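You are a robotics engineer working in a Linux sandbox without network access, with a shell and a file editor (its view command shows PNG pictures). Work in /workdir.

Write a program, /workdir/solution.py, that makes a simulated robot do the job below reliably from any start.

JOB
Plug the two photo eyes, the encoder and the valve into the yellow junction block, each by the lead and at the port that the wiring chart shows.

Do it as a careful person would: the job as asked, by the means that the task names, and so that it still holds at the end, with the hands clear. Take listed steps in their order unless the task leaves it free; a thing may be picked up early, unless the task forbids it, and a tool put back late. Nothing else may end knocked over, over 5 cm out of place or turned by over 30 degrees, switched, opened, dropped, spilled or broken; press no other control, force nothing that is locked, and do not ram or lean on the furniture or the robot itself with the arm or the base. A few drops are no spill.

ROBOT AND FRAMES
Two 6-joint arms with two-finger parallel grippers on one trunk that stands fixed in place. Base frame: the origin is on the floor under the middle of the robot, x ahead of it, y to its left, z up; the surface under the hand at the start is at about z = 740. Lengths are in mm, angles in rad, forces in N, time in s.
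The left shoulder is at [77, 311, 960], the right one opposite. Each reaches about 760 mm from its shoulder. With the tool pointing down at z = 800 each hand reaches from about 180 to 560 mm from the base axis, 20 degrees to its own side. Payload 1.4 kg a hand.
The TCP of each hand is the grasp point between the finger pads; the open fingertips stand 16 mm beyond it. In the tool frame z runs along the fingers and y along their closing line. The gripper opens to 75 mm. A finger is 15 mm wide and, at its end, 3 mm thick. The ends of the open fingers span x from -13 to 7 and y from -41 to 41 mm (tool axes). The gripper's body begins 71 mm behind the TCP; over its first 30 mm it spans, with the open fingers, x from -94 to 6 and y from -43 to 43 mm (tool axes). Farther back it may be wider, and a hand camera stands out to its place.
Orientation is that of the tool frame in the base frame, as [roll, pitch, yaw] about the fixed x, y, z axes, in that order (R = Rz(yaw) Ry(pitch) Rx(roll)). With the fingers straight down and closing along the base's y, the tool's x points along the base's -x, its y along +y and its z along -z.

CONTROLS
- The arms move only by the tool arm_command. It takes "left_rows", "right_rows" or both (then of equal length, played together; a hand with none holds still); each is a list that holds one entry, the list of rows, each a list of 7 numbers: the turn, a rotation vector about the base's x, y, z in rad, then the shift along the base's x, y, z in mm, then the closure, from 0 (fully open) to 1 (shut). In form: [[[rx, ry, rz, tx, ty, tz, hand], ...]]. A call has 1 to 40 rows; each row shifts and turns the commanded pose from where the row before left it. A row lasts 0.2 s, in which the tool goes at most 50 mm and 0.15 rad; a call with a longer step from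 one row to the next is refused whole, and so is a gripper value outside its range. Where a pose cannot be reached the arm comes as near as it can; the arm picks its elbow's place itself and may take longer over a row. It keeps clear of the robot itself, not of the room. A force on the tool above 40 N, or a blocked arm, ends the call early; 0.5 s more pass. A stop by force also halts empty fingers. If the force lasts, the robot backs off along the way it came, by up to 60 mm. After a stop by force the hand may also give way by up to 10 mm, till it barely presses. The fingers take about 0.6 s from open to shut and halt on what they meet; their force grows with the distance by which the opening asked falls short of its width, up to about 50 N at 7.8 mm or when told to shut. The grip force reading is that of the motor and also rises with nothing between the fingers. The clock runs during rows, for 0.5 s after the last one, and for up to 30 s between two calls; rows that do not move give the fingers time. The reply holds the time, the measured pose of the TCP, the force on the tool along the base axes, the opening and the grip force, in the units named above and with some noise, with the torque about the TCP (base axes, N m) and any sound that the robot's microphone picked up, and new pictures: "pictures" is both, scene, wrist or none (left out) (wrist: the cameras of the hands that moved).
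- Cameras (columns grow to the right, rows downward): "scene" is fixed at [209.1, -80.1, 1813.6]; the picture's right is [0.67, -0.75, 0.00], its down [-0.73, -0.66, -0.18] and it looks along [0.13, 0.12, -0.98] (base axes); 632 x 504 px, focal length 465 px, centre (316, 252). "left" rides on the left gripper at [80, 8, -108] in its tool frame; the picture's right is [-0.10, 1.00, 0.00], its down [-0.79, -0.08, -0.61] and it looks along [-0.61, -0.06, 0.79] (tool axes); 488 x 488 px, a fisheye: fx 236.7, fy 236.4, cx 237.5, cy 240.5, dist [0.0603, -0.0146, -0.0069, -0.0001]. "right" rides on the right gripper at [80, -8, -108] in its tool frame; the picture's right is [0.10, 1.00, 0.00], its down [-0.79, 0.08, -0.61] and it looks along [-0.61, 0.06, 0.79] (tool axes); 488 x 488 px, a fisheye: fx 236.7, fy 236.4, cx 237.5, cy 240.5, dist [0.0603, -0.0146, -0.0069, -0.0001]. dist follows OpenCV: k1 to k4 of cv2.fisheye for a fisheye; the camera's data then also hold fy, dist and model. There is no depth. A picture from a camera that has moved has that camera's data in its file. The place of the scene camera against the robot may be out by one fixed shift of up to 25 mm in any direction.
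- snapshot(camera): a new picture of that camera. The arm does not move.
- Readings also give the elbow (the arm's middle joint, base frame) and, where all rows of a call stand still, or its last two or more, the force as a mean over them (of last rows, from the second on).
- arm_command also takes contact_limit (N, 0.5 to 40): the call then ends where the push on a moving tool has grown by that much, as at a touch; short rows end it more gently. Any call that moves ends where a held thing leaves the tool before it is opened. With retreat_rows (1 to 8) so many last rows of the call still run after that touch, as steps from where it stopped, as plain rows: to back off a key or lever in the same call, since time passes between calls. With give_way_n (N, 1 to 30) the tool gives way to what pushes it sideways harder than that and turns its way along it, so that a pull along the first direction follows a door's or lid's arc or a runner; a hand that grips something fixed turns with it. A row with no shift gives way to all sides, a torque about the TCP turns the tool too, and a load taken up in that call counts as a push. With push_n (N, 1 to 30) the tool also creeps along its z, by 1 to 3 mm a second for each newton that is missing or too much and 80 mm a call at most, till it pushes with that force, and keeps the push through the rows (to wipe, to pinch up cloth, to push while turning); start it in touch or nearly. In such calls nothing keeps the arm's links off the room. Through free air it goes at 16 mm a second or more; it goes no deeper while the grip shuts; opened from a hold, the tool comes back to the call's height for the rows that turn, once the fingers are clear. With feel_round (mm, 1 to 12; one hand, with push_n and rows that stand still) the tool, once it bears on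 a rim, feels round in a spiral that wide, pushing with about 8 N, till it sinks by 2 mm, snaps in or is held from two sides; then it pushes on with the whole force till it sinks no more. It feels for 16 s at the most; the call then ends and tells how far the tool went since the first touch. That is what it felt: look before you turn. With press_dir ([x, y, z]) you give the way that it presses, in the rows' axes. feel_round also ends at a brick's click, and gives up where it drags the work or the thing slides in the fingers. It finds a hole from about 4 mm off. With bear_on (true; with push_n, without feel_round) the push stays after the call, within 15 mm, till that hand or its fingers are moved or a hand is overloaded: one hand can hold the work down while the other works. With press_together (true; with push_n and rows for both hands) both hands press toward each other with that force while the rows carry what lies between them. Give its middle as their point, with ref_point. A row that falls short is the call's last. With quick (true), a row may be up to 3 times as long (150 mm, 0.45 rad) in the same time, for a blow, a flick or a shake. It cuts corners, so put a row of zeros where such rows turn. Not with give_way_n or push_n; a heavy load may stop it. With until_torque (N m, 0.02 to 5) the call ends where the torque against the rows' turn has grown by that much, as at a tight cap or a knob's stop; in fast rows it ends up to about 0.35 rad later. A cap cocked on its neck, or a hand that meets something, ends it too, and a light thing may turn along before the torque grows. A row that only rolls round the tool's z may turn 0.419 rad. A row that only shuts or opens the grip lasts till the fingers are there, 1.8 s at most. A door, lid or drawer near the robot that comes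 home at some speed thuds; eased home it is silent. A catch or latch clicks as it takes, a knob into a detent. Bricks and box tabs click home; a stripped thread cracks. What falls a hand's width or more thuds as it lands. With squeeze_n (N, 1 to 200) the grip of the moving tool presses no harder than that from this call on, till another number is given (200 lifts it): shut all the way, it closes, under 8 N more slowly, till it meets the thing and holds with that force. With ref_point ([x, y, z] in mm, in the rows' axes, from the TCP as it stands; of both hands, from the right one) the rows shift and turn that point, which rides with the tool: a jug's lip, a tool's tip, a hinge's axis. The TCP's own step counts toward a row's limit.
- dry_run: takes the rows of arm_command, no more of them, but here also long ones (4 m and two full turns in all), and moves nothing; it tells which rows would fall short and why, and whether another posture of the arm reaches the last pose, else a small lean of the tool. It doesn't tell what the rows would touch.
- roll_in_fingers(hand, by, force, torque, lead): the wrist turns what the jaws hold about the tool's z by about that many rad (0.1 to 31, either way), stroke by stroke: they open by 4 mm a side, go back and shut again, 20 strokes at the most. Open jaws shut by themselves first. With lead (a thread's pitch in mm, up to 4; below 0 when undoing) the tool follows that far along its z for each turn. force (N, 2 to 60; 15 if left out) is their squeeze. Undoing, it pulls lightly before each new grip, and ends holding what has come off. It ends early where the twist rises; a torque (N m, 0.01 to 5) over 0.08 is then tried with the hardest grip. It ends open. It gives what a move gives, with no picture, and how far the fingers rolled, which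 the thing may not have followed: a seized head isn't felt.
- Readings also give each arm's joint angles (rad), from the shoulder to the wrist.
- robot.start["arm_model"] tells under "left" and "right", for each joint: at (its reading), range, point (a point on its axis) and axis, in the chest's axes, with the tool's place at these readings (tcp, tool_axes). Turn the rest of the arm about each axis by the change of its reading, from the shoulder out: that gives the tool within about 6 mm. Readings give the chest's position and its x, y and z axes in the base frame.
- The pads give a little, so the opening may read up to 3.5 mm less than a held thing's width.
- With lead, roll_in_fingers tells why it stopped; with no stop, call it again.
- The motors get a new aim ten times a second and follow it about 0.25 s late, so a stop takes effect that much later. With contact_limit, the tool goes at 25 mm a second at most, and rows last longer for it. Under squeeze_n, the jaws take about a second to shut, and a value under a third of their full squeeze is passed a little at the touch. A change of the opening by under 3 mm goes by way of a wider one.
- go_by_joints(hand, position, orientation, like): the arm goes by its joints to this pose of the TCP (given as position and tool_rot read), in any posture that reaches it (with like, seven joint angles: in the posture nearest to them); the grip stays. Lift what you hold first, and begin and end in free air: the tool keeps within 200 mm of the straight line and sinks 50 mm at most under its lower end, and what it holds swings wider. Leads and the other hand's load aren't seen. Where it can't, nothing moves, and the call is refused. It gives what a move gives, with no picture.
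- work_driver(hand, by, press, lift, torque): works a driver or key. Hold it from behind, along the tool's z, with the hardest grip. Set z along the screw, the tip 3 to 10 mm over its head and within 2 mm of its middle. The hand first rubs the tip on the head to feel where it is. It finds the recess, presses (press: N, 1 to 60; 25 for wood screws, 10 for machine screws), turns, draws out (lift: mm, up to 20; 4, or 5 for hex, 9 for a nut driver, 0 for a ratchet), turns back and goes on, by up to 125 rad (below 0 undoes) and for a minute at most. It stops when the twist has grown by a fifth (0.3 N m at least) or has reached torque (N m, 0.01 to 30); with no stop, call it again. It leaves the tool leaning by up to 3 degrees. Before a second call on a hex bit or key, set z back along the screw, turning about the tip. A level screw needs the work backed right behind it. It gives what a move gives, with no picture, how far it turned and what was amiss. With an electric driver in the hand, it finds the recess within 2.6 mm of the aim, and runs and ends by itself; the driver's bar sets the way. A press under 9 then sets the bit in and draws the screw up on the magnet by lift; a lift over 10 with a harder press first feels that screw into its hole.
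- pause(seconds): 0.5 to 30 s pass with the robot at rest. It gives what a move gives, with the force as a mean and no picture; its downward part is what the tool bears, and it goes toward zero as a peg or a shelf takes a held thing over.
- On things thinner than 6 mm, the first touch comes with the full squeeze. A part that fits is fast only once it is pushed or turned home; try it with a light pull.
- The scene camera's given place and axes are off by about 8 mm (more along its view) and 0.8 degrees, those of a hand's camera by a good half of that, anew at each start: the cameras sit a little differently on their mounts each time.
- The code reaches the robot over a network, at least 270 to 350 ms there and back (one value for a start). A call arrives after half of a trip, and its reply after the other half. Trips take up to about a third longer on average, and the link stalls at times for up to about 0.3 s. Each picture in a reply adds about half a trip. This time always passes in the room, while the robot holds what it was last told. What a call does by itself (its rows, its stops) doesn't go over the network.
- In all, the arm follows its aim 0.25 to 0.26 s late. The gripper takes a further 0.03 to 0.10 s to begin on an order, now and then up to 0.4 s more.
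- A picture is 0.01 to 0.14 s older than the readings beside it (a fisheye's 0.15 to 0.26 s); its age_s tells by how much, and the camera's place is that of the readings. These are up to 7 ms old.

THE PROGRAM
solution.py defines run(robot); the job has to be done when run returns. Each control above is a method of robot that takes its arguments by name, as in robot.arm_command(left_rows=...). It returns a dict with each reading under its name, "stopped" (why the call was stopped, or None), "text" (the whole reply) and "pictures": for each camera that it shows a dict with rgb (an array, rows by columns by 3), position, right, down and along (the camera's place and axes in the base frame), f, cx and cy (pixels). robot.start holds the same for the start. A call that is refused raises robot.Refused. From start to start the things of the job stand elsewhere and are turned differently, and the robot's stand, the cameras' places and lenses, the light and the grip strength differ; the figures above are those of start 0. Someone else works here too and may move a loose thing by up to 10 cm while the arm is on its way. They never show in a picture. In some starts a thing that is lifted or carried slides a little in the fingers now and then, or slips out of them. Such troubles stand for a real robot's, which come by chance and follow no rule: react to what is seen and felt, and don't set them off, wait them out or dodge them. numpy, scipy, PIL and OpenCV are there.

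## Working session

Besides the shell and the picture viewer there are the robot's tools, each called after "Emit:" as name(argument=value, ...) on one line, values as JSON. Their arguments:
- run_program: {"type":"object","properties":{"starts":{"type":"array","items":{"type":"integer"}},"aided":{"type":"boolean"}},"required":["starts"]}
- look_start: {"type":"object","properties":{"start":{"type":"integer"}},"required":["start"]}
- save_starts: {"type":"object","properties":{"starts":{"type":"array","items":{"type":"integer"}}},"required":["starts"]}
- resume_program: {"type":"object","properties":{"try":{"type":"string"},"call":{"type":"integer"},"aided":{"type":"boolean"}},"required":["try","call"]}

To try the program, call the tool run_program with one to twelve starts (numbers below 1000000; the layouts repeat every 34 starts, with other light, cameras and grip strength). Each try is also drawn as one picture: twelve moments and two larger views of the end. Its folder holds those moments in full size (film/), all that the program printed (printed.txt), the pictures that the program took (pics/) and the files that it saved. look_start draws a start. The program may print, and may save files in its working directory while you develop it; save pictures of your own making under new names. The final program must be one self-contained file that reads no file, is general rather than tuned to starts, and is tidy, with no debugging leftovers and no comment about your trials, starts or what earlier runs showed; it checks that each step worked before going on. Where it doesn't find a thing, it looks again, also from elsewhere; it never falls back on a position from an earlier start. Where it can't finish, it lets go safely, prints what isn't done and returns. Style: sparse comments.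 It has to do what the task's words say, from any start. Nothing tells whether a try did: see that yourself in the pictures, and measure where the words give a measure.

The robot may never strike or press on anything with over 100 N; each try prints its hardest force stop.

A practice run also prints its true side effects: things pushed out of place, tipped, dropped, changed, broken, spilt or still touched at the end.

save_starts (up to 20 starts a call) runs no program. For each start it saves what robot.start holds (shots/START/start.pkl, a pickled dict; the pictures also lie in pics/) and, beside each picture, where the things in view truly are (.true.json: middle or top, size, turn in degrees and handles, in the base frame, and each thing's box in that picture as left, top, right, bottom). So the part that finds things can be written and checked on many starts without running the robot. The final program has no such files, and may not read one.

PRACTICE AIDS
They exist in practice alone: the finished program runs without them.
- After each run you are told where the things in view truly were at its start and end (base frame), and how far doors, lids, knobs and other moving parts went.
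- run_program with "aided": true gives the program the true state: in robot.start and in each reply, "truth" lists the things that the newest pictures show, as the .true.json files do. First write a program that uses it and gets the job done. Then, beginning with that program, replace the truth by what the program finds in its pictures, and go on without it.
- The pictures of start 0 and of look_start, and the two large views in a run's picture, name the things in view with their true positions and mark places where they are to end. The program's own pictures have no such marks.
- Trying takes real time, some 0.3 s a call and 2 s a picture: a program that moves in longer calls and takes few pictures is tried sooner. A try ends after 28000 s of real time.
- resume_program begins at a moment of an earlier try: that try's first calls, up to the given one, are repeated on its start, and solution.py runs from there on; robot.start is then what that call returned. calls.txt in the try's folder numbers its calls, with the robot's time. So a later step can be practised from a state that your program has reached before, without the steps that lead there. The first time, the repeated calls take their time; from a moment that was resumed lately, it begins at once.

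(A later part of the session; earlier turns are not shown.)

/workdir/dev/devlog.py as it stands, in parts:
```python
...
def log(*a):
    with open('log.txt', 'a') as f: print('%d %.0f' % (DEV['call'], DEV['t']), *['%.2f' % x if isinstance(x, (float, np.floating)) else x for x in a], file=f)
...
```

Emit:
run_program(starts=[0,46,63], aided=true)

```text
start 0: the program crashed; ended at 1260 s after 565 calls; force stops 3, the hardest at 42 N; side effects: test black lead is still touched; picture: runs/016_start0/film.png
truly, at the start (base frame, mm): orange lead middle [632.0, -25.0, 744.0]; orange plug middle [644.0, 232.0, 747.0], turned 173.0 degrees; orange plug middle [628.0, -282.0, 747.0], turned -1.0 degrees; green lead middle [550.0, -54.0, 743.0]; green plug middle [556.0, 206.0, 747.0], turned -1.0 degrees; green plug middle [543.0, -313.0, 747.0], turned 178.0 degrees; purple lead middle [678.0, 94.0, 743.0]; purple plug middle [695.0, 353.0, 747.0], turned 176.0 degrees; purple plug middle [662.0, -165.0, 747.0], turned -3.0 degrees; black lead middle [620.0, 56.0, 744.0]; black plug middle [630.0, 314.0, 746.0], turned -5.0 degrees; black plug middle [611.0, -203.0, 747.0], turned -180.0 degrees
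truly, at the end (base frame, mm): orange lead middle [521.0, 128.0, 828.0]; orange plug middle [451.0, 294.0, 808.0], turned -67.0 degrees; orange plug middle [450.0, 19.0, 795.0], turned -158.0 degrees; green lead middle [525.0, 124.0, 798.0]; green plug middle [450.0, 200.0, 807.0], turned -20.0 degrees; green plug middle [450.0, 95.0, 795.0], turned -153.0 degrees; purple lead middle [505.0, -221.0, 792.0]; purple plug middle [451.0, -96.0, 797.0], turned 14.0 degrees; purple plug middle [461.0, -201.0, 827.0], turned -163.0 degrees; black lead middle [548.0, -82.0, 780.0]; black plug middle [450.0, -19.0, 795.0], turned -23.0 degrees; black plug middle [560.0, -300.0, 747.0], turned -19.0 degrees; wiring chart middle [846.0, -16.0, 873.0], turned -94.0 degrees
ve the black plug does not go into valve
564 black valve the right arm stopped: stopped in row 9 (right hand): the force on the tool passed its limit at 42 N (the readings are from after the stop); the commanded pose is now the measured one
Traceback (most recent call last):
  File "solution.py", line 1193, in connect
    held = self.pick(grasp, colour, plug)
  File "solution.py", line 1046, in pick
    return self.clasp(grasp, colour, plug)
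           ~~~~~~~~~~^^^^^^^^^^^^^^^^^^^^^
  File "solution.py", line 1051, in clasp
    arm.line(p - 2 * out, R, 3)
    ~~~~~~~~^^^^^^^^^^^^^^^^^^^
  File "solution.py", line 723, in line
    self.play(self.true.nearest(at + share * (p - at), turn(share * rotvec(R @ axes.T)) @ axes, self.q), speed)
    ~~~~~~~~~^^^^^^^^^^^^^^^^^^^^^^^^^^^^^^^^^^^^^^^^^^^^^^^^^^^^^^^^^^^^^^^^^^^^^^^^^^^^^^^^^^^^^^^^^^^^^^^^^^
  File "solution.py", line 718, in play
    self.send(np.c_[rotvec(R[1:] @ R[:-1].swapaxes(1, 2)), np.diff(p, axis=0)])
    ~~~~~~~~~^^^^^^^^^^^^^^^^^^^^^^^^^^^^^^^^^^^^^^^^^^^^^^^^^^^^^^^^^^^^^^^^^^
  File "solution.py", line 702, in send
    raise Trouble(f'the {self.side} arm stopped: {self.reply["stopped"]}')
<run_path>.Trouble: the right arm stopped: stopped in row 9 (right hand): the force on the tool passed its limit at 42 N (the readings are from after the stop); the commanded pose is now the measured one

During handling of the above exception, another exception occurred:

Traceback (most recent call last):
  File "solution.py", line 1216, in run
    job.connect(colour, name, other)
    ~~~~~~~~~~~^^^^^^^^^^^^^^^^^^^^^
  File "solution.py", line 1208, in connect
    self.recover(arm, laid)
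    ~~~~~~~~~~~~^^^^^^^^^^^
  File "solution.py", line 1176, in recover
    self.let_go(arm)
    ~~~~~~~~~~~^^^^^
  File "solution.py", line 1097, in let_go
    arm.grip(26)
    ~~~~~~~~^^^^
  File "solution.py", line 706, in grip
    self.send(np.zeros((3, 6)))
    ~~~~~~~~~^^^^^^^^^^^^^^^^^^
  File "solution.py", line 702, in send
    raise Trouble(f'the {self.side} arm stopped: {self.reply["stopped"]}')
<run_path>.Trouble: the right arm stopped: stopped in row 2 (right hand): the force on the tool passed its limit at 40 N (the readings are from after the stop); the commanded pose is now the measured one

start 46: the program crashed; ended at 1120 s after 556 calls; force stops 1, the hardest at 40 N; side effects: test green lead is still touched; picture: runs/016_start46/film.png
truly, at the start (base frame, mm): orange lead middle [508.0, 46.0, 743.0]; orange plug middle [486.0, 305.0, 747.0], turned -176.0 degrees; orange plug middle [529.0, -213.0, 747.0], turned 5.0 degrees; green lead middle [438.0, -57.0, 743.0]; green plug middle [437.0, 202.0, 747.0], turned 180.0 degrees; green plug middle [440.0, -317.0, 747.0], turned 180.0 degrees; purple lead middle [604.0, -55.0, 744.0]; purple plug middle [566.0, 200.0, 746.0], turned 6.0 degrees; purple plug middle [633.0, -311.0, 746.0], turned 176.0 degrees; black lead middle [499.0, -123.0, 743.0]; black plug middle [472.0, 135.0, 747.0], turned -175.0 degrees; black plug middle [527.0, -382.0, 747.0], turned -174.0 degrees
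truly, at the end (base frame, mm): orange lead middle [508.0, 46.0, 743.0]; orange plug middle [486.0, 305.0, 747.0], turned -176.0 degrees; orange plug middle [529.0, -213.0, 747.0], turned 6.0 degrees; green lead middle [456.0, 7.0, 747.0]; green plug middle [436.0, 256.0, 747.0], turned -152.0 degrees; green plug middle [420.0, -245.0, 747.0], turned -21.0 degrees; purple lead middle [604.0, -55.0, 744.0]; purple plug middle [566.0, 200.0, 746.0], turned 6.0 degrees; purple plug middle [633.0, -311.0, 746.0], turned 176.0 degrees; black lead middle [498.0, -123.0, 743.0]; black plug middle [445.0, 130.0, 747.0], turned -160.0 degrees; black plug middle [526.0, -381.0, 747.0], turned 5.0 degrees; wiring chart middle [725.0, 21.0, 873.0], turned -97.0 degrees
110 green far eye the green plug does not go into far eye
217 green far eye the green plug does not go into far eye
324 green far eye the green plug does not go into far eye
433 green far eye the green plug does not go into far eye
552 green far eye the green plug does not go into far eye
Traceback (most recent call last):
  File "solution.py", line 1202, in connect
    self.insert(arm, colour, held, name, inserting[arm])
    ~~~~~~~~~~~^^^^^^^^^^^^^^^^^^^^^^^^^^^^^^^^^^^^^^^^^
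  File "solution.py", line 1167, in insert
    raise Trouble(f'the {colour} plug does not go into {name}')
<run_path>.Trouble: the green plug does not go into far eye

During handling of the above exception, another exception occurred:

Traceback (most recent call last):
  File "solution.py", line 1216, in run
    job.connect(colour, name, other)
    ~~~~~~~~~~~^^^^^^^^^^^^^^^^^^^^^
  File "solution.py", line 1208, in connect
    self.recover(arm, laid)
    ~~~~~~~~~~~~^^^^^^^^^^^
  File "solution.py", line 1176, in recover
    self.let_go(arm)
    ~~~~~~~~~~~^^^^^
  File "solution.py", line 1097, in let_go
    arm.grip(26)
    ~~~~~~~~^^^^
  File "solution.py", line 706, in grip
    self.send(np.zeros((3, 6)))
    ~~~~~~~~~^^^^^^^^^^^^^^^^^^
  File "solution.py", line 702, in send
    raise Trouble(f'the {self.side} arm stopped: {self.reply["stopped"]}')
<run_path>.Trouble: the left arm stopped: stopped in row 1 (left hand): the force on the tool passed its limit at 40 N (the readings are from after the stop); the commanded pose is now the measured one

start 63: the program crashed; ended at 772 s after 349 calls; force stops 4, the hardest at 40 N; side effects: test green lead is still touched; picture: runs/016_start63/film.png
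truly, at the start (base frame, mm): orange lead middle [693.0, -21.0, 745.0]; orange plug middle [693.0, 238.0, 747.0], turned 171.0 degrees; orange plug middle [709.0, -279.0, 746.0], turned -3.0 degrees; green lead middle [593.0, 27.0, 743.0]; green plug middle [587.0, 286.0, 747.0], turned -179.0 degrees; green plug middle [600.0, -233.0, 747.0], turned -179.0 degrees; purple lead middle [705.0, -111.0, 743.0]; purple plug middle [754.0, 142.0, 747.0], turned 170.0 degrees; purple plug middle [646.0, -361.0, 747.0], turned -13.0 degrees; black lead middle [655.0, 37.0, 743.0]; black plug middle [651.0, 297.0, 747.0], turned 179.0 degrees; black plug middle [658.0, -222.0, 747.0], turned -180.0 degrees
truly, at the end (base frame, mm): orange lead middle [604.0, 96.0, 801.0]; orange plug middle [573.0, 300.0, 747.0], turned -159.0 degrees; orange plug middle [500.0, 19.0, 796.0], turned 160.0 degrees; green lead middle [588.0, 118.0, 773.0]; green plug middle [479.0, 147.0, 755.0], turned -44.0 degrees; green plug middle [501.0, 95.0, 795.0], turned -133.0 degrees; purple lead middle [628.0, -75.0, 811.0]; purple plug middle [778.0, 85.0, 746.0], turned -35.0 degrees; purple plug middle [510.0, -200.0, 825.0], turned -172.0 degrees; black lead middle [655.0, 37.0, 743.0]; black plug middle [651.0, 297.0, 747.0], turned 179.0 degrees; black plug middle [658.0, -222.0, 747.0], turned -180.0 degrees
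 the stop); the commanded pose is now the measured one
231 purple F the fingers missed the purple plug
235 purple F the plug is out of reach
237 purple F the plug is out of reach
257 purple F the fingers missed the purple plug
321 orange C in
348 orange near eye the left arm stopped: stopped in row 2 (left hand): the force on the tool passed its limit at 40 N (the readings are from after the stop); the commanded pose is now the measured one
Traceback (most recent call last):
  File "solution.py", line 1200, in connect
    held = self.regrasp(grasp, colour, held, rest)
  File "solution.py", line 1094, in regrasp
    return self.clasp(grasp, colour, self.follow(grasp, colour, plug))
           ~~~~~~~~~~^^^^^^^^^^^^^^^^^^^^^^^^^^^^^^^^^^^^^^^^^^^^^^^^^
  File "solution.py", line 1055, in clasp
    arm.play([pressed], 5, q)
    ~~~~~~~~^^^^^^^^^^^^^^^^^
  File "solution.py", line 718, in play
    self.send(np.c_[rotvec(R[1:] @ R[:-1].swapaxes(1, 2)), np.diff(p, axis=0)])
    ~~~~~~~~~^^^^^^^^^^^^^^^^^^^^^^^^^^^^^^^^^^^^^^^^^^^^^^^^^^^^^^^^^^^^^^^^^^
  File "solution.py", line 702, in send
    raise Trouble(f'the {self.side} arm stopped: {self.reply["stopped"]}')
<run_path>.Trouble: the left arm stopped: stopped in row 2 (left hand): the force on the tool passed its limit at 40 N (the readings are from after the stop); the commanded pose is now the measured one

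During handling of the above exception, another exception occurred:

Traceback (most recent call last):
  File "solution.py", line 1216, in run
    job.connect(colour, name, other)
    ~~~~~~~~~~~^^^^^^^^^^^^^^^^^^^^^
  File "solution.py", line 1208, in connect
    self.recover(arm, laid)
    ~~~~~~~~~~~~^^^^^^^^^^^
  File "solution.py", line 1176, in recover
    self.let_go(arm)
    ~~~~~~~~~~~^^^^^
  File "solution.py", line 1097, in let_go
    arm.grip(26)
    ~~~~~~~~^^^^
  File "solution.py", line 706, in grip
    self.send(np.zeros((3, 6)))
    ~~~~~~~~~^^^^^^^^^^^^^^^^^^
  File "solution.py", line 702, in send
    raise Trouble(f'the {self.side} arm stopped: {self.reply["stopped"]}')
<run_path>.Trouble: the left arm stopped: stopped in row 2 (left hand): the force on the tool passed its limit at 40 N (the readings are from after the stop); the commanded pose is now the measured one
```

```bash
cd /workdir; cat > dev/lg.sh <<'E'
#!/bin/bash
# lg.sh RUN pattern [from] [to] [cols]
d=$(ls -d /workdir/runs/$1 /workdir/runs/*_start$1 2>/dev/null | tail -1)
awk -v a=${3:-0} -v b=${4:-99999} '$1>=a && $1<=b' $d/log.txt | grep -E "$2" | sed -E -e 's/array//g' -e 's/stopped in row.*(limit at [0-9]+ N).*/STOP \1/' -e 's/([0-9]\.[0-9])[0-9]*/\1/g' -e 's/\.0?([] ,])/\1/g' -e 's/ +/ /g' -e 's/\[ /[/g' -e 's/ \]/]/g' -e 's/[(),]//g' -e 's/^([0-9]+) [0-9]+/\1/' | cut -c1-${5:-150}
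E
chmod +x dev/lg.sh; dev/lg.sh 0 "plan|###|shut| push|tail.*(stop|pop)"
```

```text
28 shut [-0.4 3.2 -1.7] 1.1 [-0.7 0.1 -0.2] 12.1 [0.1 -2.8 8.6]
44 push [1.5 0.1 23.9] [0 -0 -1] [0.3 0.4 -6.2] [-8.1 2 15.7] T [454 200 816] 2
55 push [-1.5 0 20.8] [0 -0 -1] [-0.1 0 -8.4] [-0.2 0.1 6.2] T [451 200 813] 1
58 push [-1.5 -0 15.2] [0 -0 -1] [-3.1 0.4 -17] [0.6 0.5 12] heard: snap T [451 200 807] 2
61 ### green far eye in
76 shut [-1.6 0.9 -1.8] 0.6 [-0.6 -0.4 -0.5] 12.5 [2.7 2.2 10.6]
92 push [-1.4 0.1 20] [-0 0 -1] [-1.6 -0.5 -10.3] [-0.3 -0.6 7.8] T [450 95 800] 0
95 push [-1.5 -0 15.2] [-0 0 -1] [-3.5 -1.1 -18.6] [0.3 0.8 15.3] heard: snap T [450 95 795] 1
98 ### green A in
100 plan 22.1 right [115 1 15 19] [115 -264.8 -90 0]
112 shut [0.7 2.4 0.4] -0.4 [-0.2 0.2 0.1] 11.7 [3.9 -0.1 7.5]
125 shut [-1.6 -2.5 -1.4] 0.2 [0.6 0.7 -0.6] 12.2 [3.4 6 9.4]
143 push [-0.8 -0.2 20.2] [-0 0 -1] [-1.6 0.1 -7.5] [-3.6 -0.7 7.6] T [461 -200 830] 2
146 push [-1 -0.1 15.4] [-0 0 -1] [-4.3 -0.4 -15.2] [2.2 0.1 11.6] heard: snap T [461 -200 825] 2
149 ### purple encoder in
152 plan 37 left [85 1 -25 26] [115 149.7 75 -10]
164 shut [4.8 3 -2.2] 3.8 [-0.3 1.7 0] 11.1 [-3.6 1 10.5]
168 ### purple F the purple plug has slipped
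172 plan 26.9 left [57 1 -25 26.9] None
182 tail: stops so far: 1 the hardest at 42 N | STOP limit at 42 N
182 ### purple F the left arm stopped: STOP limit at 42 N
183 tail: stops so far: 1 the hardest at 42 N
184 tail: stops so far: 1 the hardest at 42 N
185 tail: stops so far: 1 the hardest at 42 N
186 tail: stops so far: 1 the hardest at 42 N
186 plan 26.8 left [57 1 -25 26.8] None
187 tail: stops so far: 1 the hardest at 42 N
188 tail: stops so far: 1 the hardest at 42 N
189 tail: stops so far: 1 the hardest at 42 N
190 tail: stops so far: 1 the hardest at 42 N
191 tail: stops so far: 1 the hardest at 42 N
192 tail: stops so far: 1 the hardest at 42 N
193 tail: stops so far: 1 the hardest at 42 N
194 tail: stops so far: 1 the hardest at 42 N
195 tail: stops so far: 1 the hardest at 42 N
196 tail: stops so far: 1 the hardest at 42 N
197 tail: stops so far: 1 the hardest at 42 N
198 tail: stops so far: 1 the hardest at 42 N
198 shut [6.1 -1.6 -3.2] 6 [-0.4 4.2 0.7] 0 [-5.2 -2.5 19.2]
199 tail: stops so far: 1 the hardest at 42 N
200 tail: stops so far: 1 the hardest at 42 N
200 ### purple F the fingers missed the purple plug
201 tail: stops so far: 1 the hardest at 42 N
202 tail: stops so far: 1 the hardest at 42 N
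203 tail: stops so far: 1 the hardest at 42 N
204 tail: stops so far: 1 the hardest at 42 N
204 plan 57.9 left [115 -1 -25 29] [115 155 60 0]
205 tail: stops so far: 1 the hardest at 42 N
206 tail: stops so far: 1 the hardest at 42 N
207 tail: stops so far: 1 the hardest at 42 N
208 tail: stops so far: 1 the hardest at 42 N
209 tail: stops so far: 1 the hardest at 42 N
210 tail: stops so far: 1 the hardest at 42 N
211 tail: stops so far: 1 the hardest at 42 N
212 tail: stops so far: 1 the hardest at 42 N
213 tail: stops so far: 1 the hardest at 42 N
214 tail: stops so far: 1 the hardest at 42 N
215 tail: stops so far: 1 the hardest at 42 N
216 tail: stops so far: 1 the hardest at 42 N
216 shut [-0 -2.4 0.7] -0.7 [0.2 0.4 0.2] 11.7 [-1 -0.3 6.2]
217 tail: stops so far: 1 the hardest at 42 N
218 tail: stops so far: 1 the hardest at 42 N
219 tail: stops so far: 1 the hardest at 42 N
220 tail: stops so far: 1 the hardest at 42 N
221 tail: stops so far: 1 the hardest at 42 N
222 tail: stops so far: 1 the hardest at 42 N
223 tail: stops so far: 1 the hardest at 42 N
224 tail: stops so far: 1 the hardest at 42 N
225 tail: stops so far: 1 the hardest at 42 N
226 tail: stops so far: 1 the hardest at 42 N
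227 tail: stops so far: 1 the hardest at 42 N
227 plan 25.5 left [100 1 0 3.7] [115 165.1 75 -10]
228 tail: stops so far: 1 the hardest at 42 N
229 tail: stops so far: 1 the hardest at 42 N
230 tail: stops so far: 1 the hardest at 42 N
231 tail: stops so far: 1 the hardest at 42 N
232 tail: stops so far: 1 the hardest at 42 N
233 tail: stops so far: 1 the hardest at 42 N
234 tail: stops so far: 1 the hardest at 42 N
235 tail: stops so far: 1 the hardest at 42 N
236 tail: stops so far: 1 the hardest at 42 N
237 tail: stops so far: 1 the hardest at 42 N
238 tail: stops so far: 1 the hardest at 42 N
239 tail: stops so far: 1 the hardest at 42 N
239 shut [7.9 -7.8 3.3] -1.5 [0.7 1.9 -0] 12.5 [0.2 0.4 24.4]
240 tail: stops so far: 1 the hardest at 42 N
241 tail: stops so far: 1 the hardest at 42 N
242 tail: stops so far: 1 the hardest at 42 N
243 tail: stops so far: 1 the hardest at 42 N
244 tail: stops so far: 1 the hardest at 42 N
245 tail: stops so far: 1 the hardest at 42 N
246 tail: stops so far: 1 the hardest at 42 N
247 tail: stops so far: 1 the hardest at 42 N
248 tail: stops so far: 1 the hardest at 42 N
249 tail: stops so far: 1 the hardest at 42 N
250 tail: stops so far: 1 the hardest at 42 N
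251 tail: stops so far: 1 the hardest at 42 N
252 tail: stops so far: 1 the hardest at 42 N
252 shut [-0.7 -2.5 -2.8] 1.9 [0.5 0 2] 12 [-3.2 -2.6 17.9]
253 tail: stops so far: 1 the hardest at 42 N
254 tail: stops so far: 1 the hardest at 42 N
255 tail: stops so far: 1 the hardest at 42 N
256 tail: stops so far: 1 the hardest at 42 N
257 tail: stops so far: 1 the hardest at 42 N
258 tail: stops so far: 1 the hardest at 42 N
259 tail: stops so far: 1 the hardest at 42 N
260 tail: stops so far: 1 the hardest at 42 N
261 tail: stops so far: 1 the hardest at 42 N
262 tail: stops so far: 1 the hardest at 42 N
263 tail: stops so far: 1 the hardest at 42 N
264 tail: stops so far: 1 the hardest at 42 N
265 tail: stops so far: 1 the hardest at 42 N
266 tail: stops so far: 1 the hardest at 42 N
267 tail: stops so far: 1 the hardest at 42 N
268 tail: stops so far: 1 the hardest at 42 N
268 push [-1.6 -0 20.4] [0 -0 -1] [-1.7 1.1 -9.8] [-2.3 0.7 7.4] T [452 -95 800] 5
269 tail: heard: snap | stops so far: 1 the hardest at 42 N
270 tail: stops so far: 1 the hardest at 42 N
270 push [-1.9 -0.1 16.1] [-0 -0 -1] [-2.3 1.9 -15.5] [-1.8 -0.3 11.2] heard: snap T [452 -95 796] 5
271 tail: stops so far: 1 the hardest at 42 N
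272 tail: stops so far: 1 the hardest at 42 N
273 tail: stops so far: 1 the hardest at 42 N
273 ### purple F in
274 tail: stops so far: 1 the hardest at 42 N
275 tail: stops so far: 1 the hardest at 42 N
276 tail: stops so far: 1 the hardest at 42 N
276 plan 15.9 right [85 1 10 11] [140 -329.6 -90 0]
277 tail: stops so far: 1 the hardest at 42 N
278 tail: stops so far: 1 the hardest at 42 N
279 tail: stops so far: 1 the hardest at 42 N
280 tail: stops so far: 1 the hardest at 42 N
281 tail: stops so far: 1 the hardest at 42 N
282 tail: stops so far: 1 the hardest at 42 N
283 tail: stops so far: 1 the hardest at 42 N
284 tail: stops so far: 1 the hardest at 42 N
285 tail: stops so far: 1 the hardest at 42 N
286 tail: stops so far: 1 the hardest at 42 N
287 tail: stops so far: 1 the hardest at 42 N
288 tail: stops so far: 1 the hardest at 42 N
288 shut [-0.5 0.9 1] -1.1 [-0.5 0.3 -0.3] 12 [-4.5 -0.9 5.3]
289 tail: stops so far: 1 the hardest at 42 N
290 tail: stops so far: 1 the hardest at 42 N
291 tail: stops so far: 1 the hardest at 42 N
292 tail: stops so far: 1 the hardest at 42 N
293 tail: stops so far: 1 the hardest at 42 N
294 tail: stops so far: 1 the hardest at 42 N
295 tail: stops so far: 1 the hardest at 42 N
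296 tail: stops so far: 1 the hardest at 42 N
297 tail: stops so far: 1 the hardest at 42 N
298 tail: stops so far: 1 the hardest at 42 N
299 tail: stops so far: 1 the hardest at 42 N
300 tail: stops so far: 1 the hardest at 42 N
301 tail: stops so far: 1 the hardest at 42 N
301 shut [-0.4 0.8 0] -0.3 [-0 0.9 -0] 11.8 [1.9 3.1 7.1]
302 tail: stops so far: 1 the hardest at 42 N
303 tail: stops so far: 1 the hardest at 42 N
304 tail: stops so far: 1 the hardest at 42 N
305 tail: stops so far: 1 the hardest at 42 N
306 tail: stops so far: 1 the hardest at 42 N
307 tail: stops so far: 1 the hardest at 42 N
308 tail: stops so far: 1 the hardest at 42 N
309 tail: stops so far: 1 the hardest at 42 N
310 tail: stops so far: 1 the hardest at 42 N
311 tail: stops so far: 1 the hardest at 42 N
312 tail: stops so far: 1 the hardest at 42 N
313 tail: stops so far: 1 the hardest at 42 N
314 tail: stops so far: 1 the hardest at 42 N
315 tail: stops so far: 1 the hardest at 42 N
316 tail: stops so far: 1 the hardest at 42 N
317 tail: stops so far: 1 the hardest at 42 N
317 push [-0.1 -0.5 23.7] [0 0 -1] [-1 -0.4 -5.9] [-6.5 -0.1 13.1] T [453 18 804] 0
318 tail: stops so far: 1 the hardest at 42 N
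319 tail: stops so far: 1 the hardest at 42 N
320 tail: stops so far: 1 the hardest at 42 N
321 tail: stops so far: 1 the hardest at 42 N
322 tail: stops so far: 1 the hardest at 42 N
323 tail: stops so far: 1 the hardest at 42 N
324 tail: stops so far: 1 the hardest at 42 N
325 tail: stops so far: 1 the hardest at 42 N
326 tail: stops so far: 1 the hardest at 42 N
327 tail: stops so far: 1 the hardest at 42 N
328 tail: stops so far: 1 the hardest at 42 N
328 push [-2.2 -0.2 20.7] [-0 0 -1] [-1 -0.5 -10.3] [-0.7 -0.8 6.2] T [450 19 801] 1
329 tail: stops so far: 1 the hardest at 42 N
330 tail: heard: snap | stops so far: 1 the hardest at 42 N
331 tail: stops so far: 1 the hardest at 42 N
331 push [-2.3 -0.4 15.3] [-0 0 -1] [-3.1 -1.3 -18.7] [2 1.3 11] heard: snap T [450 19 795] 1
332 tail: stops so far: 1 the hardest at 42 N
333 tail: stops so far: 1 the hardest at 42 N
334 tail: stops so far: 1 the hardest at 42 N
334 ### orange C in
335 tail: stops so far: 1 the hardest at 42 N
336 tail: stops so far: 1 the hardest at 42 N
337 tail: stops so far: 1 the hardest at 42 N
337 plan 23 left [100 1 -20 22.5] [115 267 75 0]
338 tail: stops so far: 1 the hardest at 42 N
339 tail: stops so far: 1 the hardest at 42 N
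340 tail: stops so far: 1 the hardest at 42 N
341 tail: stops so far: 1 the hardest at 42 N
342 tail: stops so far: 1 the hardest at 42 N
343 tail: stops so far: 1 the hardest at 42 N
344 tail: stops so far: 1 the hardest at 42 N
345 tail: stops so far: 1 the hardest at 42 N
346 tail: stops so far: 1 the hardest at 42 N
347 tail: stops so far: 1 the hardest at 42 N
348 tail: stops so far: 1 the hardest at 42 N
349 tail: stops so far: 1 the hardest at 42 N
349 shut [1.3 -2.9 -0.7] 1 [0.8 1 -0.2] 11.9 [-1.7 0 9.4]
350 tail: stops so far: 1 the hardest at 42 N
351 tail: stops so far: 1 the hardest at 42 N
352 tail: stops so far: 1 the hardest at 42 N
353 tail: stops so far: 1 the hardest at 42 N
354 tail: stops so far: 1 the hardest at 42 N
355 tail: stops so far: 1 the hardest at 42 N
356 tail: stops so far: 1 the hardest at 42 N
357 tail: stops so far: 1 the hardest at 42 N
358 tail: stops so far: 1 the hardest at 42 N
359 tail: stops so far: 1 the hardest at 42 N
360 tail: stops so far: 1 the hardest at 42 N
361 tail: stops so far: 1 the hardest at 42 N
362 tail: stops so far: 1 the hardest at 42 N
362 shut [2.2 0.9 1.5] -0 [-3.9 1.6 -1.1] 11.9 [0 -4.7 15.8]
363 tail: stops so far: 1 the hardest at 42 N
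364 tail: stops so far: 1 the hardest at 42 N
365 tail: stops so far: 1 the hardest at 42 N
366 tail: stops so far: 1 the hardest at 42 N
367 tail: stops so far: 1 the hardest at 42 N
368 tail: stops so far: 1 the hardest at 42 N
369 tail: stops so far: 1 the hardest at 42 N
370 tail: stops so far: 1 the hardest at 42 N
371 tail: stops so far: 1 the hardest at 42 N
372 tail: stops so far: 1 the hardest at 42 N
373 tail: stops so far: 1 the hardest at 42 N
374 tail: stops so far: 1 the hardest at 42 N
375 tail: stops so far: 1 the hardest at 42 N
376 tail: stops so far: 1 the hardest at 42 N
377 tail: stops so far: 1 the hardest at 42 N
378 tail: stops so far: 1 the hardest at 42 N
378 push [1.4 -0.4 20.6] [0 0 -1] [-0.1 -0.4 -8] [-1 0.1 8.6] T [453 294 812] 8
379 tail: stops so far: 1 the hardest at 42 N
380 tail: heard: snap | stops so far: 1 the hardest at 42 N
381 tail: stops so far: 1 the hardest at 42 N
381 push [1 -0.5 16.7] [0 0 -1] [-3.5 -1 -15.5] [1 0.3 12.3] heard: snap T [453 294 808] 8
382 tail: stops so far: 1 the hardest at 42 N
383 tail: stops so far: 1 the hardest at 42 N
384 tail: stops so far: 1 the hardest at 42 N
384 ### orange near eye in
385 tail: stops so far: 1 the hardest at 42 N
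386 tail: stops so far: 1 the hardest at 42 N
387 tail: stops so far: 1 the hardest at 42 N
388 tail: stops so far: 1 the hardest at 42 N
389 tail: stops so far: 1 the hardest at 42 N
390 tail: stops so far: 1 the hardest at 42 N
391 tail: stops so far: 1 the hardest at 42 N
392 tail: stops so far: 1 the hardest at 42 N
393 tail: stops so far: 1 the hardest at 42 N
394 tail: stops so far: 1 the hardest at 42 N
395 tail: stops so far: 1 the hardest at 42 N
396 tail: stops so far: 1 the hardest at 42 N
397 tail: stops so far: 1 the hardest at 42 N
398 tail: stops so far: 1 the hardest at 42 N
398 shut [1.3 -2.4 0.8] 0 [0.7 0.9 0.1] 12 [-1.7 -0.8 6.9]
399 tail: stops so far: 1 the hardest at 42 N
400 tail: stops so far: 1 the hardest at 42 N
401 tail: stops so far: 1 the hardest at 42 N
402 tail: stops so far: 1 the hardest at 42 N
403 tail: stops so far: 1 the hardest at 42 N
404 tail: stops so far: 1 the hardest at 42 N
405 tail: stops so far: 1 the hardest at 42 N
406 tail: stops so far: 1 the hardest at 42 N
407 tail: stops so far: 1 the hardest at 42 N
408 tail: stops so far: 1 the hardest at 42 N
409 tail: stops so far: 1 the hardest at 42 N
410 tail: stops so far: 1 the hardest at 42 N
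411 tail: stops so far: 1 the hardest at 42 N
412 tail: stops so far: 1 the hardest at 42 N
413 tail: stops so far: 1 the hardest at 42 N
414 tail: stops so far: 1 the hardest at 42 N
414 push [-1.8 -0 20.2] [0 0 -1] [-1.9 0.2 -8] [-1.9 -1.1 8.8] T [451 -19 800] 1
415 tail: heard: snap | stops so far: 1 the hardest at 42 N
416 tail: stops so far: 1 the hardest at 42 N
416 push [-1.8 0.1 15.2] [-0 -0 -1] [-2.9 0.9 -13.7] [-1.5 -0.5 11.3] heard: snap T [451 -19 795] 2
417 tail: stops so far: 1 the hardest at 42 N
418 tail: stops so far: 1 the hardest at 42 N
419 tail: stops so far: 1 the hardest at 42 N
419 ### black D in
420 tail: stops so far: 1 the hardest at 42 N
421 tail: stops so far: 1 the hardest at 42 N
422 tail: stops so far: 1 the hardest at 42 N
422 plan 13.5 right [85 1 0 2.3] [95 -302 -90 0]
423 tail: stops so far: 1 the hardest at 42 N
424 tail: stops so far: 1 the hardest at 42 N
424 ### black valve the black plug is not where it seemed
425 tail: stops so far: 1 the hardest at 42 N
426 tail: stops so far: 1 the hardest at 42 N
427 tail: stops so far: 1 the hardest at 42 N
428 tail: stops so far: 1 the hardest at 42 N
428 plan 114.7 left [115 -1 -10 14] [140 37.2 -45 20]
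429 tail: stops so far: 1 the hardest at 42 N
430 tail: stops so far: 1 the hardest at 42 N
431 tail: stops so far: 1 the hardest at 42 N
431 plan 97 right [85 -1 -35 68.5] [95 -212.8 -105 0]
432 tail: stops so far: 1 the hardest at 42 N
433 tail: stops so far: 1 the hardest at 42 N
434 tail: stops so far: 1 the hardest at 42 N
434 ### black valve the black plug is not where it seemed
435 tail: stops so far: 1 the hardest at 42 N
436 tail: stops so far: 1 the hardest at 42 N
437 tail: stops so far: 1 the hardest at 42 N
438 tail: stops so far: 1 the hardest at 42 N
438 plan 114.4 left [115 -1 -10 16.6] [140 39.5 -45 20]
439 tail: stops so far: 1 the hardest at 42 N
440 tail: stops so far: 1 the hardest at 42 N
441 tail: stops so far: 1 the hardest at 42 N
441 plan 104 right [85 -1 -35 71.7] [115 -205.7 -105 0]
442 tail: stops so far: 1 the hardest at 42 N
443 tail: stops so far: 1 the hardest at 42 N
444 tail: stops so far: 1 the hardest at 42 N
444 ### black valve the black plug is not where it seemed
445 tail: stops so far: 1 the hardest at 42 N
446 tail: stops so far: 1 the hardest at 42 N
447 tail: stops so far: 1 the hardest at 42 N
448 tail: stops so far: 1 the hardest at 42 N
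448 plan 115.2 left [115 -1 -10 18.2] [140 39.6 -45 20]
449 tail: stops so far: 1 the hardest at 42 N
450 tail: stops so far: 1 the hardest at 42 N
451 tail: stops so far: 1 the hardest at 42 N
451 plan 106 right [70 -1 -40 85.5] [95 -201.1 -105 0]
452 tail: stops so far: 1 the hardest at 42 N
453 tail: stops so far: 1 the hardest at 42 N
454 tail: stops so far: 1 the hardest at 42 N
454 plan 19.7 right [115 1 5 9] [95 -317.9 -90 0]
455 tail: stops so far: 1 the hardest at 42 N
456 tail: stops so far: 1 the hardest at 42 N
457 tail: stops so far: 1 the hardest at 42 N
458 tail: stops so far: 1 the hardest at 42 N
459 tail: stops so far: 1 the hardest at 42 N
460 tail: stops so far: 1 the hardest at 42 N
461 tail: stops so far: 1 the hardest at 42 N
462 tail: stops so far: 1 the hardest at 42 N
463 tail: stops so far: 1 the hardest at 42 N
464 tail: stops so far: 1 the hardest at 42 N
465 tail: stops so far: 1 the hardest at 42 N
466 tail: stops so far: 1 the hardest at 42 N
466 shut [1.5 1 1.7] -1.6 [-0.6 0.2 0.5] 11.8 [-2.6 -0.5 3.1]
467 tail: stops so far: 1 the hardest at 42 N
468 tail: stops so far: 1 the hardest at 42 N
469 tail: stops so far: 1 the hardest at 42 N
470 tail: stops so far: 1 the hardest at 42 N
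471 tail: stops so far: 1 the hardest at 42 N
472 tail: stops so far: 1 the hardest at 42 N
473 tail: stops so far: 1 the hardest at 42 N
474 tail: stops so far: 1 the hardest at 42 N
475 tail: stops so far: 1 the hardest at 42 N
476 tail: stops so far: 1 the hardest at 42 N
477 tail: stops so far: 1 the hardest at 42 N
478 tail: stops so far: 1 the hardest at 42 N
479 tail: stops so far: 1 the hardest at 42 N
479 shut [6.2 -5.5 3.3] 0.7 [1.3 2.2 1.3] 12.3 [-1.5 -0.4 9.5]
480 tail: stops so far: 1 the hardest at 42 N
481 tail: stops so far: 1 the hardest at 42 N
482 tail: stops so far: 1 the hardest at 42 N
483 tail: stops so far: 1 the hardest at 42 N
484 tail: stops so far: 1 the hardest at 42 N
485 tail: stops so far: 1 the hardest at 42 N
486 tail: stops so far: 1 the hardest at 42 N
487 tail: stops so far: 1 the hardest at 42 N
488 tail: stops so far: 1 the hardest at 42 N
489 tail: stops so far: 1 the hardest at 42 N
490 tail: stops so far: 1 the hardest at 42 N
491 tail: stops so far: 1 the hardest at 42 N
492 tail: stops so far: 1 the hardest at 42 N
493 tail: stops so far: 1 the hardest at 42 N
494 tail: stops so far: 1 the hardest at 42 N
495 tail: stops so far: 1 the hardest at 42 N
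495 push [6.5 1.2 26.1] [0 -0 -1] [3.1 0.2 -3.7] [2.8 -0.6 6.1] T [475 -295 818] 1
496 tail: stops so far: 1 the hardest at 42 N
497 tail: stops so far: 1 the hardest at 42 N
498 tail: stops so far: 1 the hardest at 42 N
499 tail: stops so far: 1 the hardest at 42 N
500 tail: stops so far: 1 the hardest at 42 N
501 tail: stops so far: 1 the hardest at 42 N
502 tail: stops so far: 1 the hardest at 42 N
503 tail: stops so far: 1 the hardest at 42 N
504 tail: stops so far: 1 the hardest at 42 N
505 tail: stops so far: 1 the hardest at 42 N
506 tail: stops so far: 1 the hardest at 42 N
506 push [4.8 0.8 26.9] [0 0 -1] [5.3 0.1 -3.6] [0 0.5 8.7] T [473 -296 819] 2
507 tail: stops so far: 1 the hardest at 42 N
508 tail: stops so far: 1 the hardest at 42 N
509 tail: stops so far: 1 the hardest at 42 N
510 tail: stops so far: 1 the hardest at 42 N
511 tail: stops so far: 1 the hardest at 42 N
512 tail: stops so far: 1 the hardest at 42 N
513 tail: stops so far: 1 the hardest at 42 N
514 tail: stops so far: 1 the hardest at 42 N
515 tail: stops so far: 1 the hardest at 42 N
516 tail: stops so far: 1 the hardest at 42 N
517 tail: stops so far: 1 the hardest at 42 N
517 push [7.9 0.7 24.8] [0 0 -1] [3.3 0.2 -5.8] [2.4 0.2 6.2] T [476 -296 817] 1
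518 tail: stops so far: 1 the hardest at 42 N
519 tail: stops so far: 1 the hardest at 42 N
520 tail: stops so far: 1 the hardest at 42 N
521 tail: stops so far: 1 the hardest at 42 N
522 tail: stops so far: 1 the hardest at 42 N
523 tail: stops so far: 1 the hardest at 42 N
524 tail: stops so far: 1 the hardest at 42 N
525 tail: stops so far: 1 the hardest at 42 N
526 tail: stops so far: 1 the hardest at 42 N
527 tail: stops so far: 1 the hardest at 42 N
528 tail: stops so far: 1 the hardest at 42 N
529 tail: stops so far: 1 the hardest at 42 N
530 tail: stops so far: 1 the hardest at 42 N
531 tail: stops so far: 1 the hardest at 42 N
532 tail: stops so far: 1 the hardest at 42 N
532 push [1.4 0.7 27.7] [0 -0 -1] [3.4 -0.2 -3.3] [-7.4 -0.8 16] T [469 -295 819] 1
533 tail: stops so far: 1 the hardest at 42 N
534 tail: stops so far: 1 the hardest at 42 N
535 tail: stops so far: 1 the hardest at 42 N
536 tail: stops so far: 1 the hardest at 42 N
537 tail: stops so far: 1 the hardest at 42 N
538 tail: stops so far: 1 the hardest at 42 N
539 tail: stops so far: 1 the hardest at 42 N
540 tail: stops so far: 1 the hardest at 42 N
541 tail: stops so far: 1 the hardest at 42 N
542 tail: stops so far: 1 the hardest at 42 N
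543 tail: stops so far: 1 the hardest at 42 N
544 tail: stops so far: 1 the hardest at 42 N
545 tail: stops so far: 1 the hardest at 42 N
545 push [10.5 1.2 22.9] [0 0 -1] [2.7 0 -5.7] [1.1 -0.6 7] T [479 -295 815] 0
546 tail: stops so far: 1 the hardest at 42 N
547 tail: stops so far: 1 the hardest at 42 N
547 ### black valve the black plug does not go into valve
548 tail: stops so far: 1 the hardest at 42 N
549 tail: stops so far: 1 the hardest at 42 N
550 tail: stops so far: 1 the hardest at 42 N
551 tail: stops so far: 1 the hardest at 42 N
552 tail: stops so far: 1 the hardest at 42 N
553 tail: stops so far: 1 the hardest at 42 N
554 tail: stops so far: 1 the hardest at 42 N
555 tail: stops so far: 1 the hardest at 42 N
556 tail: stops so far: 1 the hardest at 42 N
557 tail: stops so far: 1 the hardest at 42 N
558 tail: stops so far: 1 the hardest at 42 N
559 tail: stops so far: 1 the hardest at 42 N
560 tail: stops so far: 1 the hardest at 42 N
561 tail: stops so far: 1 the hardest at 42 N
562 tail: stops so far: 1 the hardest at 42 N
563 tail: stops so far: 1 the hardest at 42 N
564 tail: stops so far: 2 the hardest at 42 N | STOP limit at 42 N
564 ### black valve the right arm stopped: STOP limit at 42 N
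565 tail: stops so far: 3 the hardest at 42 N | STOP limit at 40 N
```

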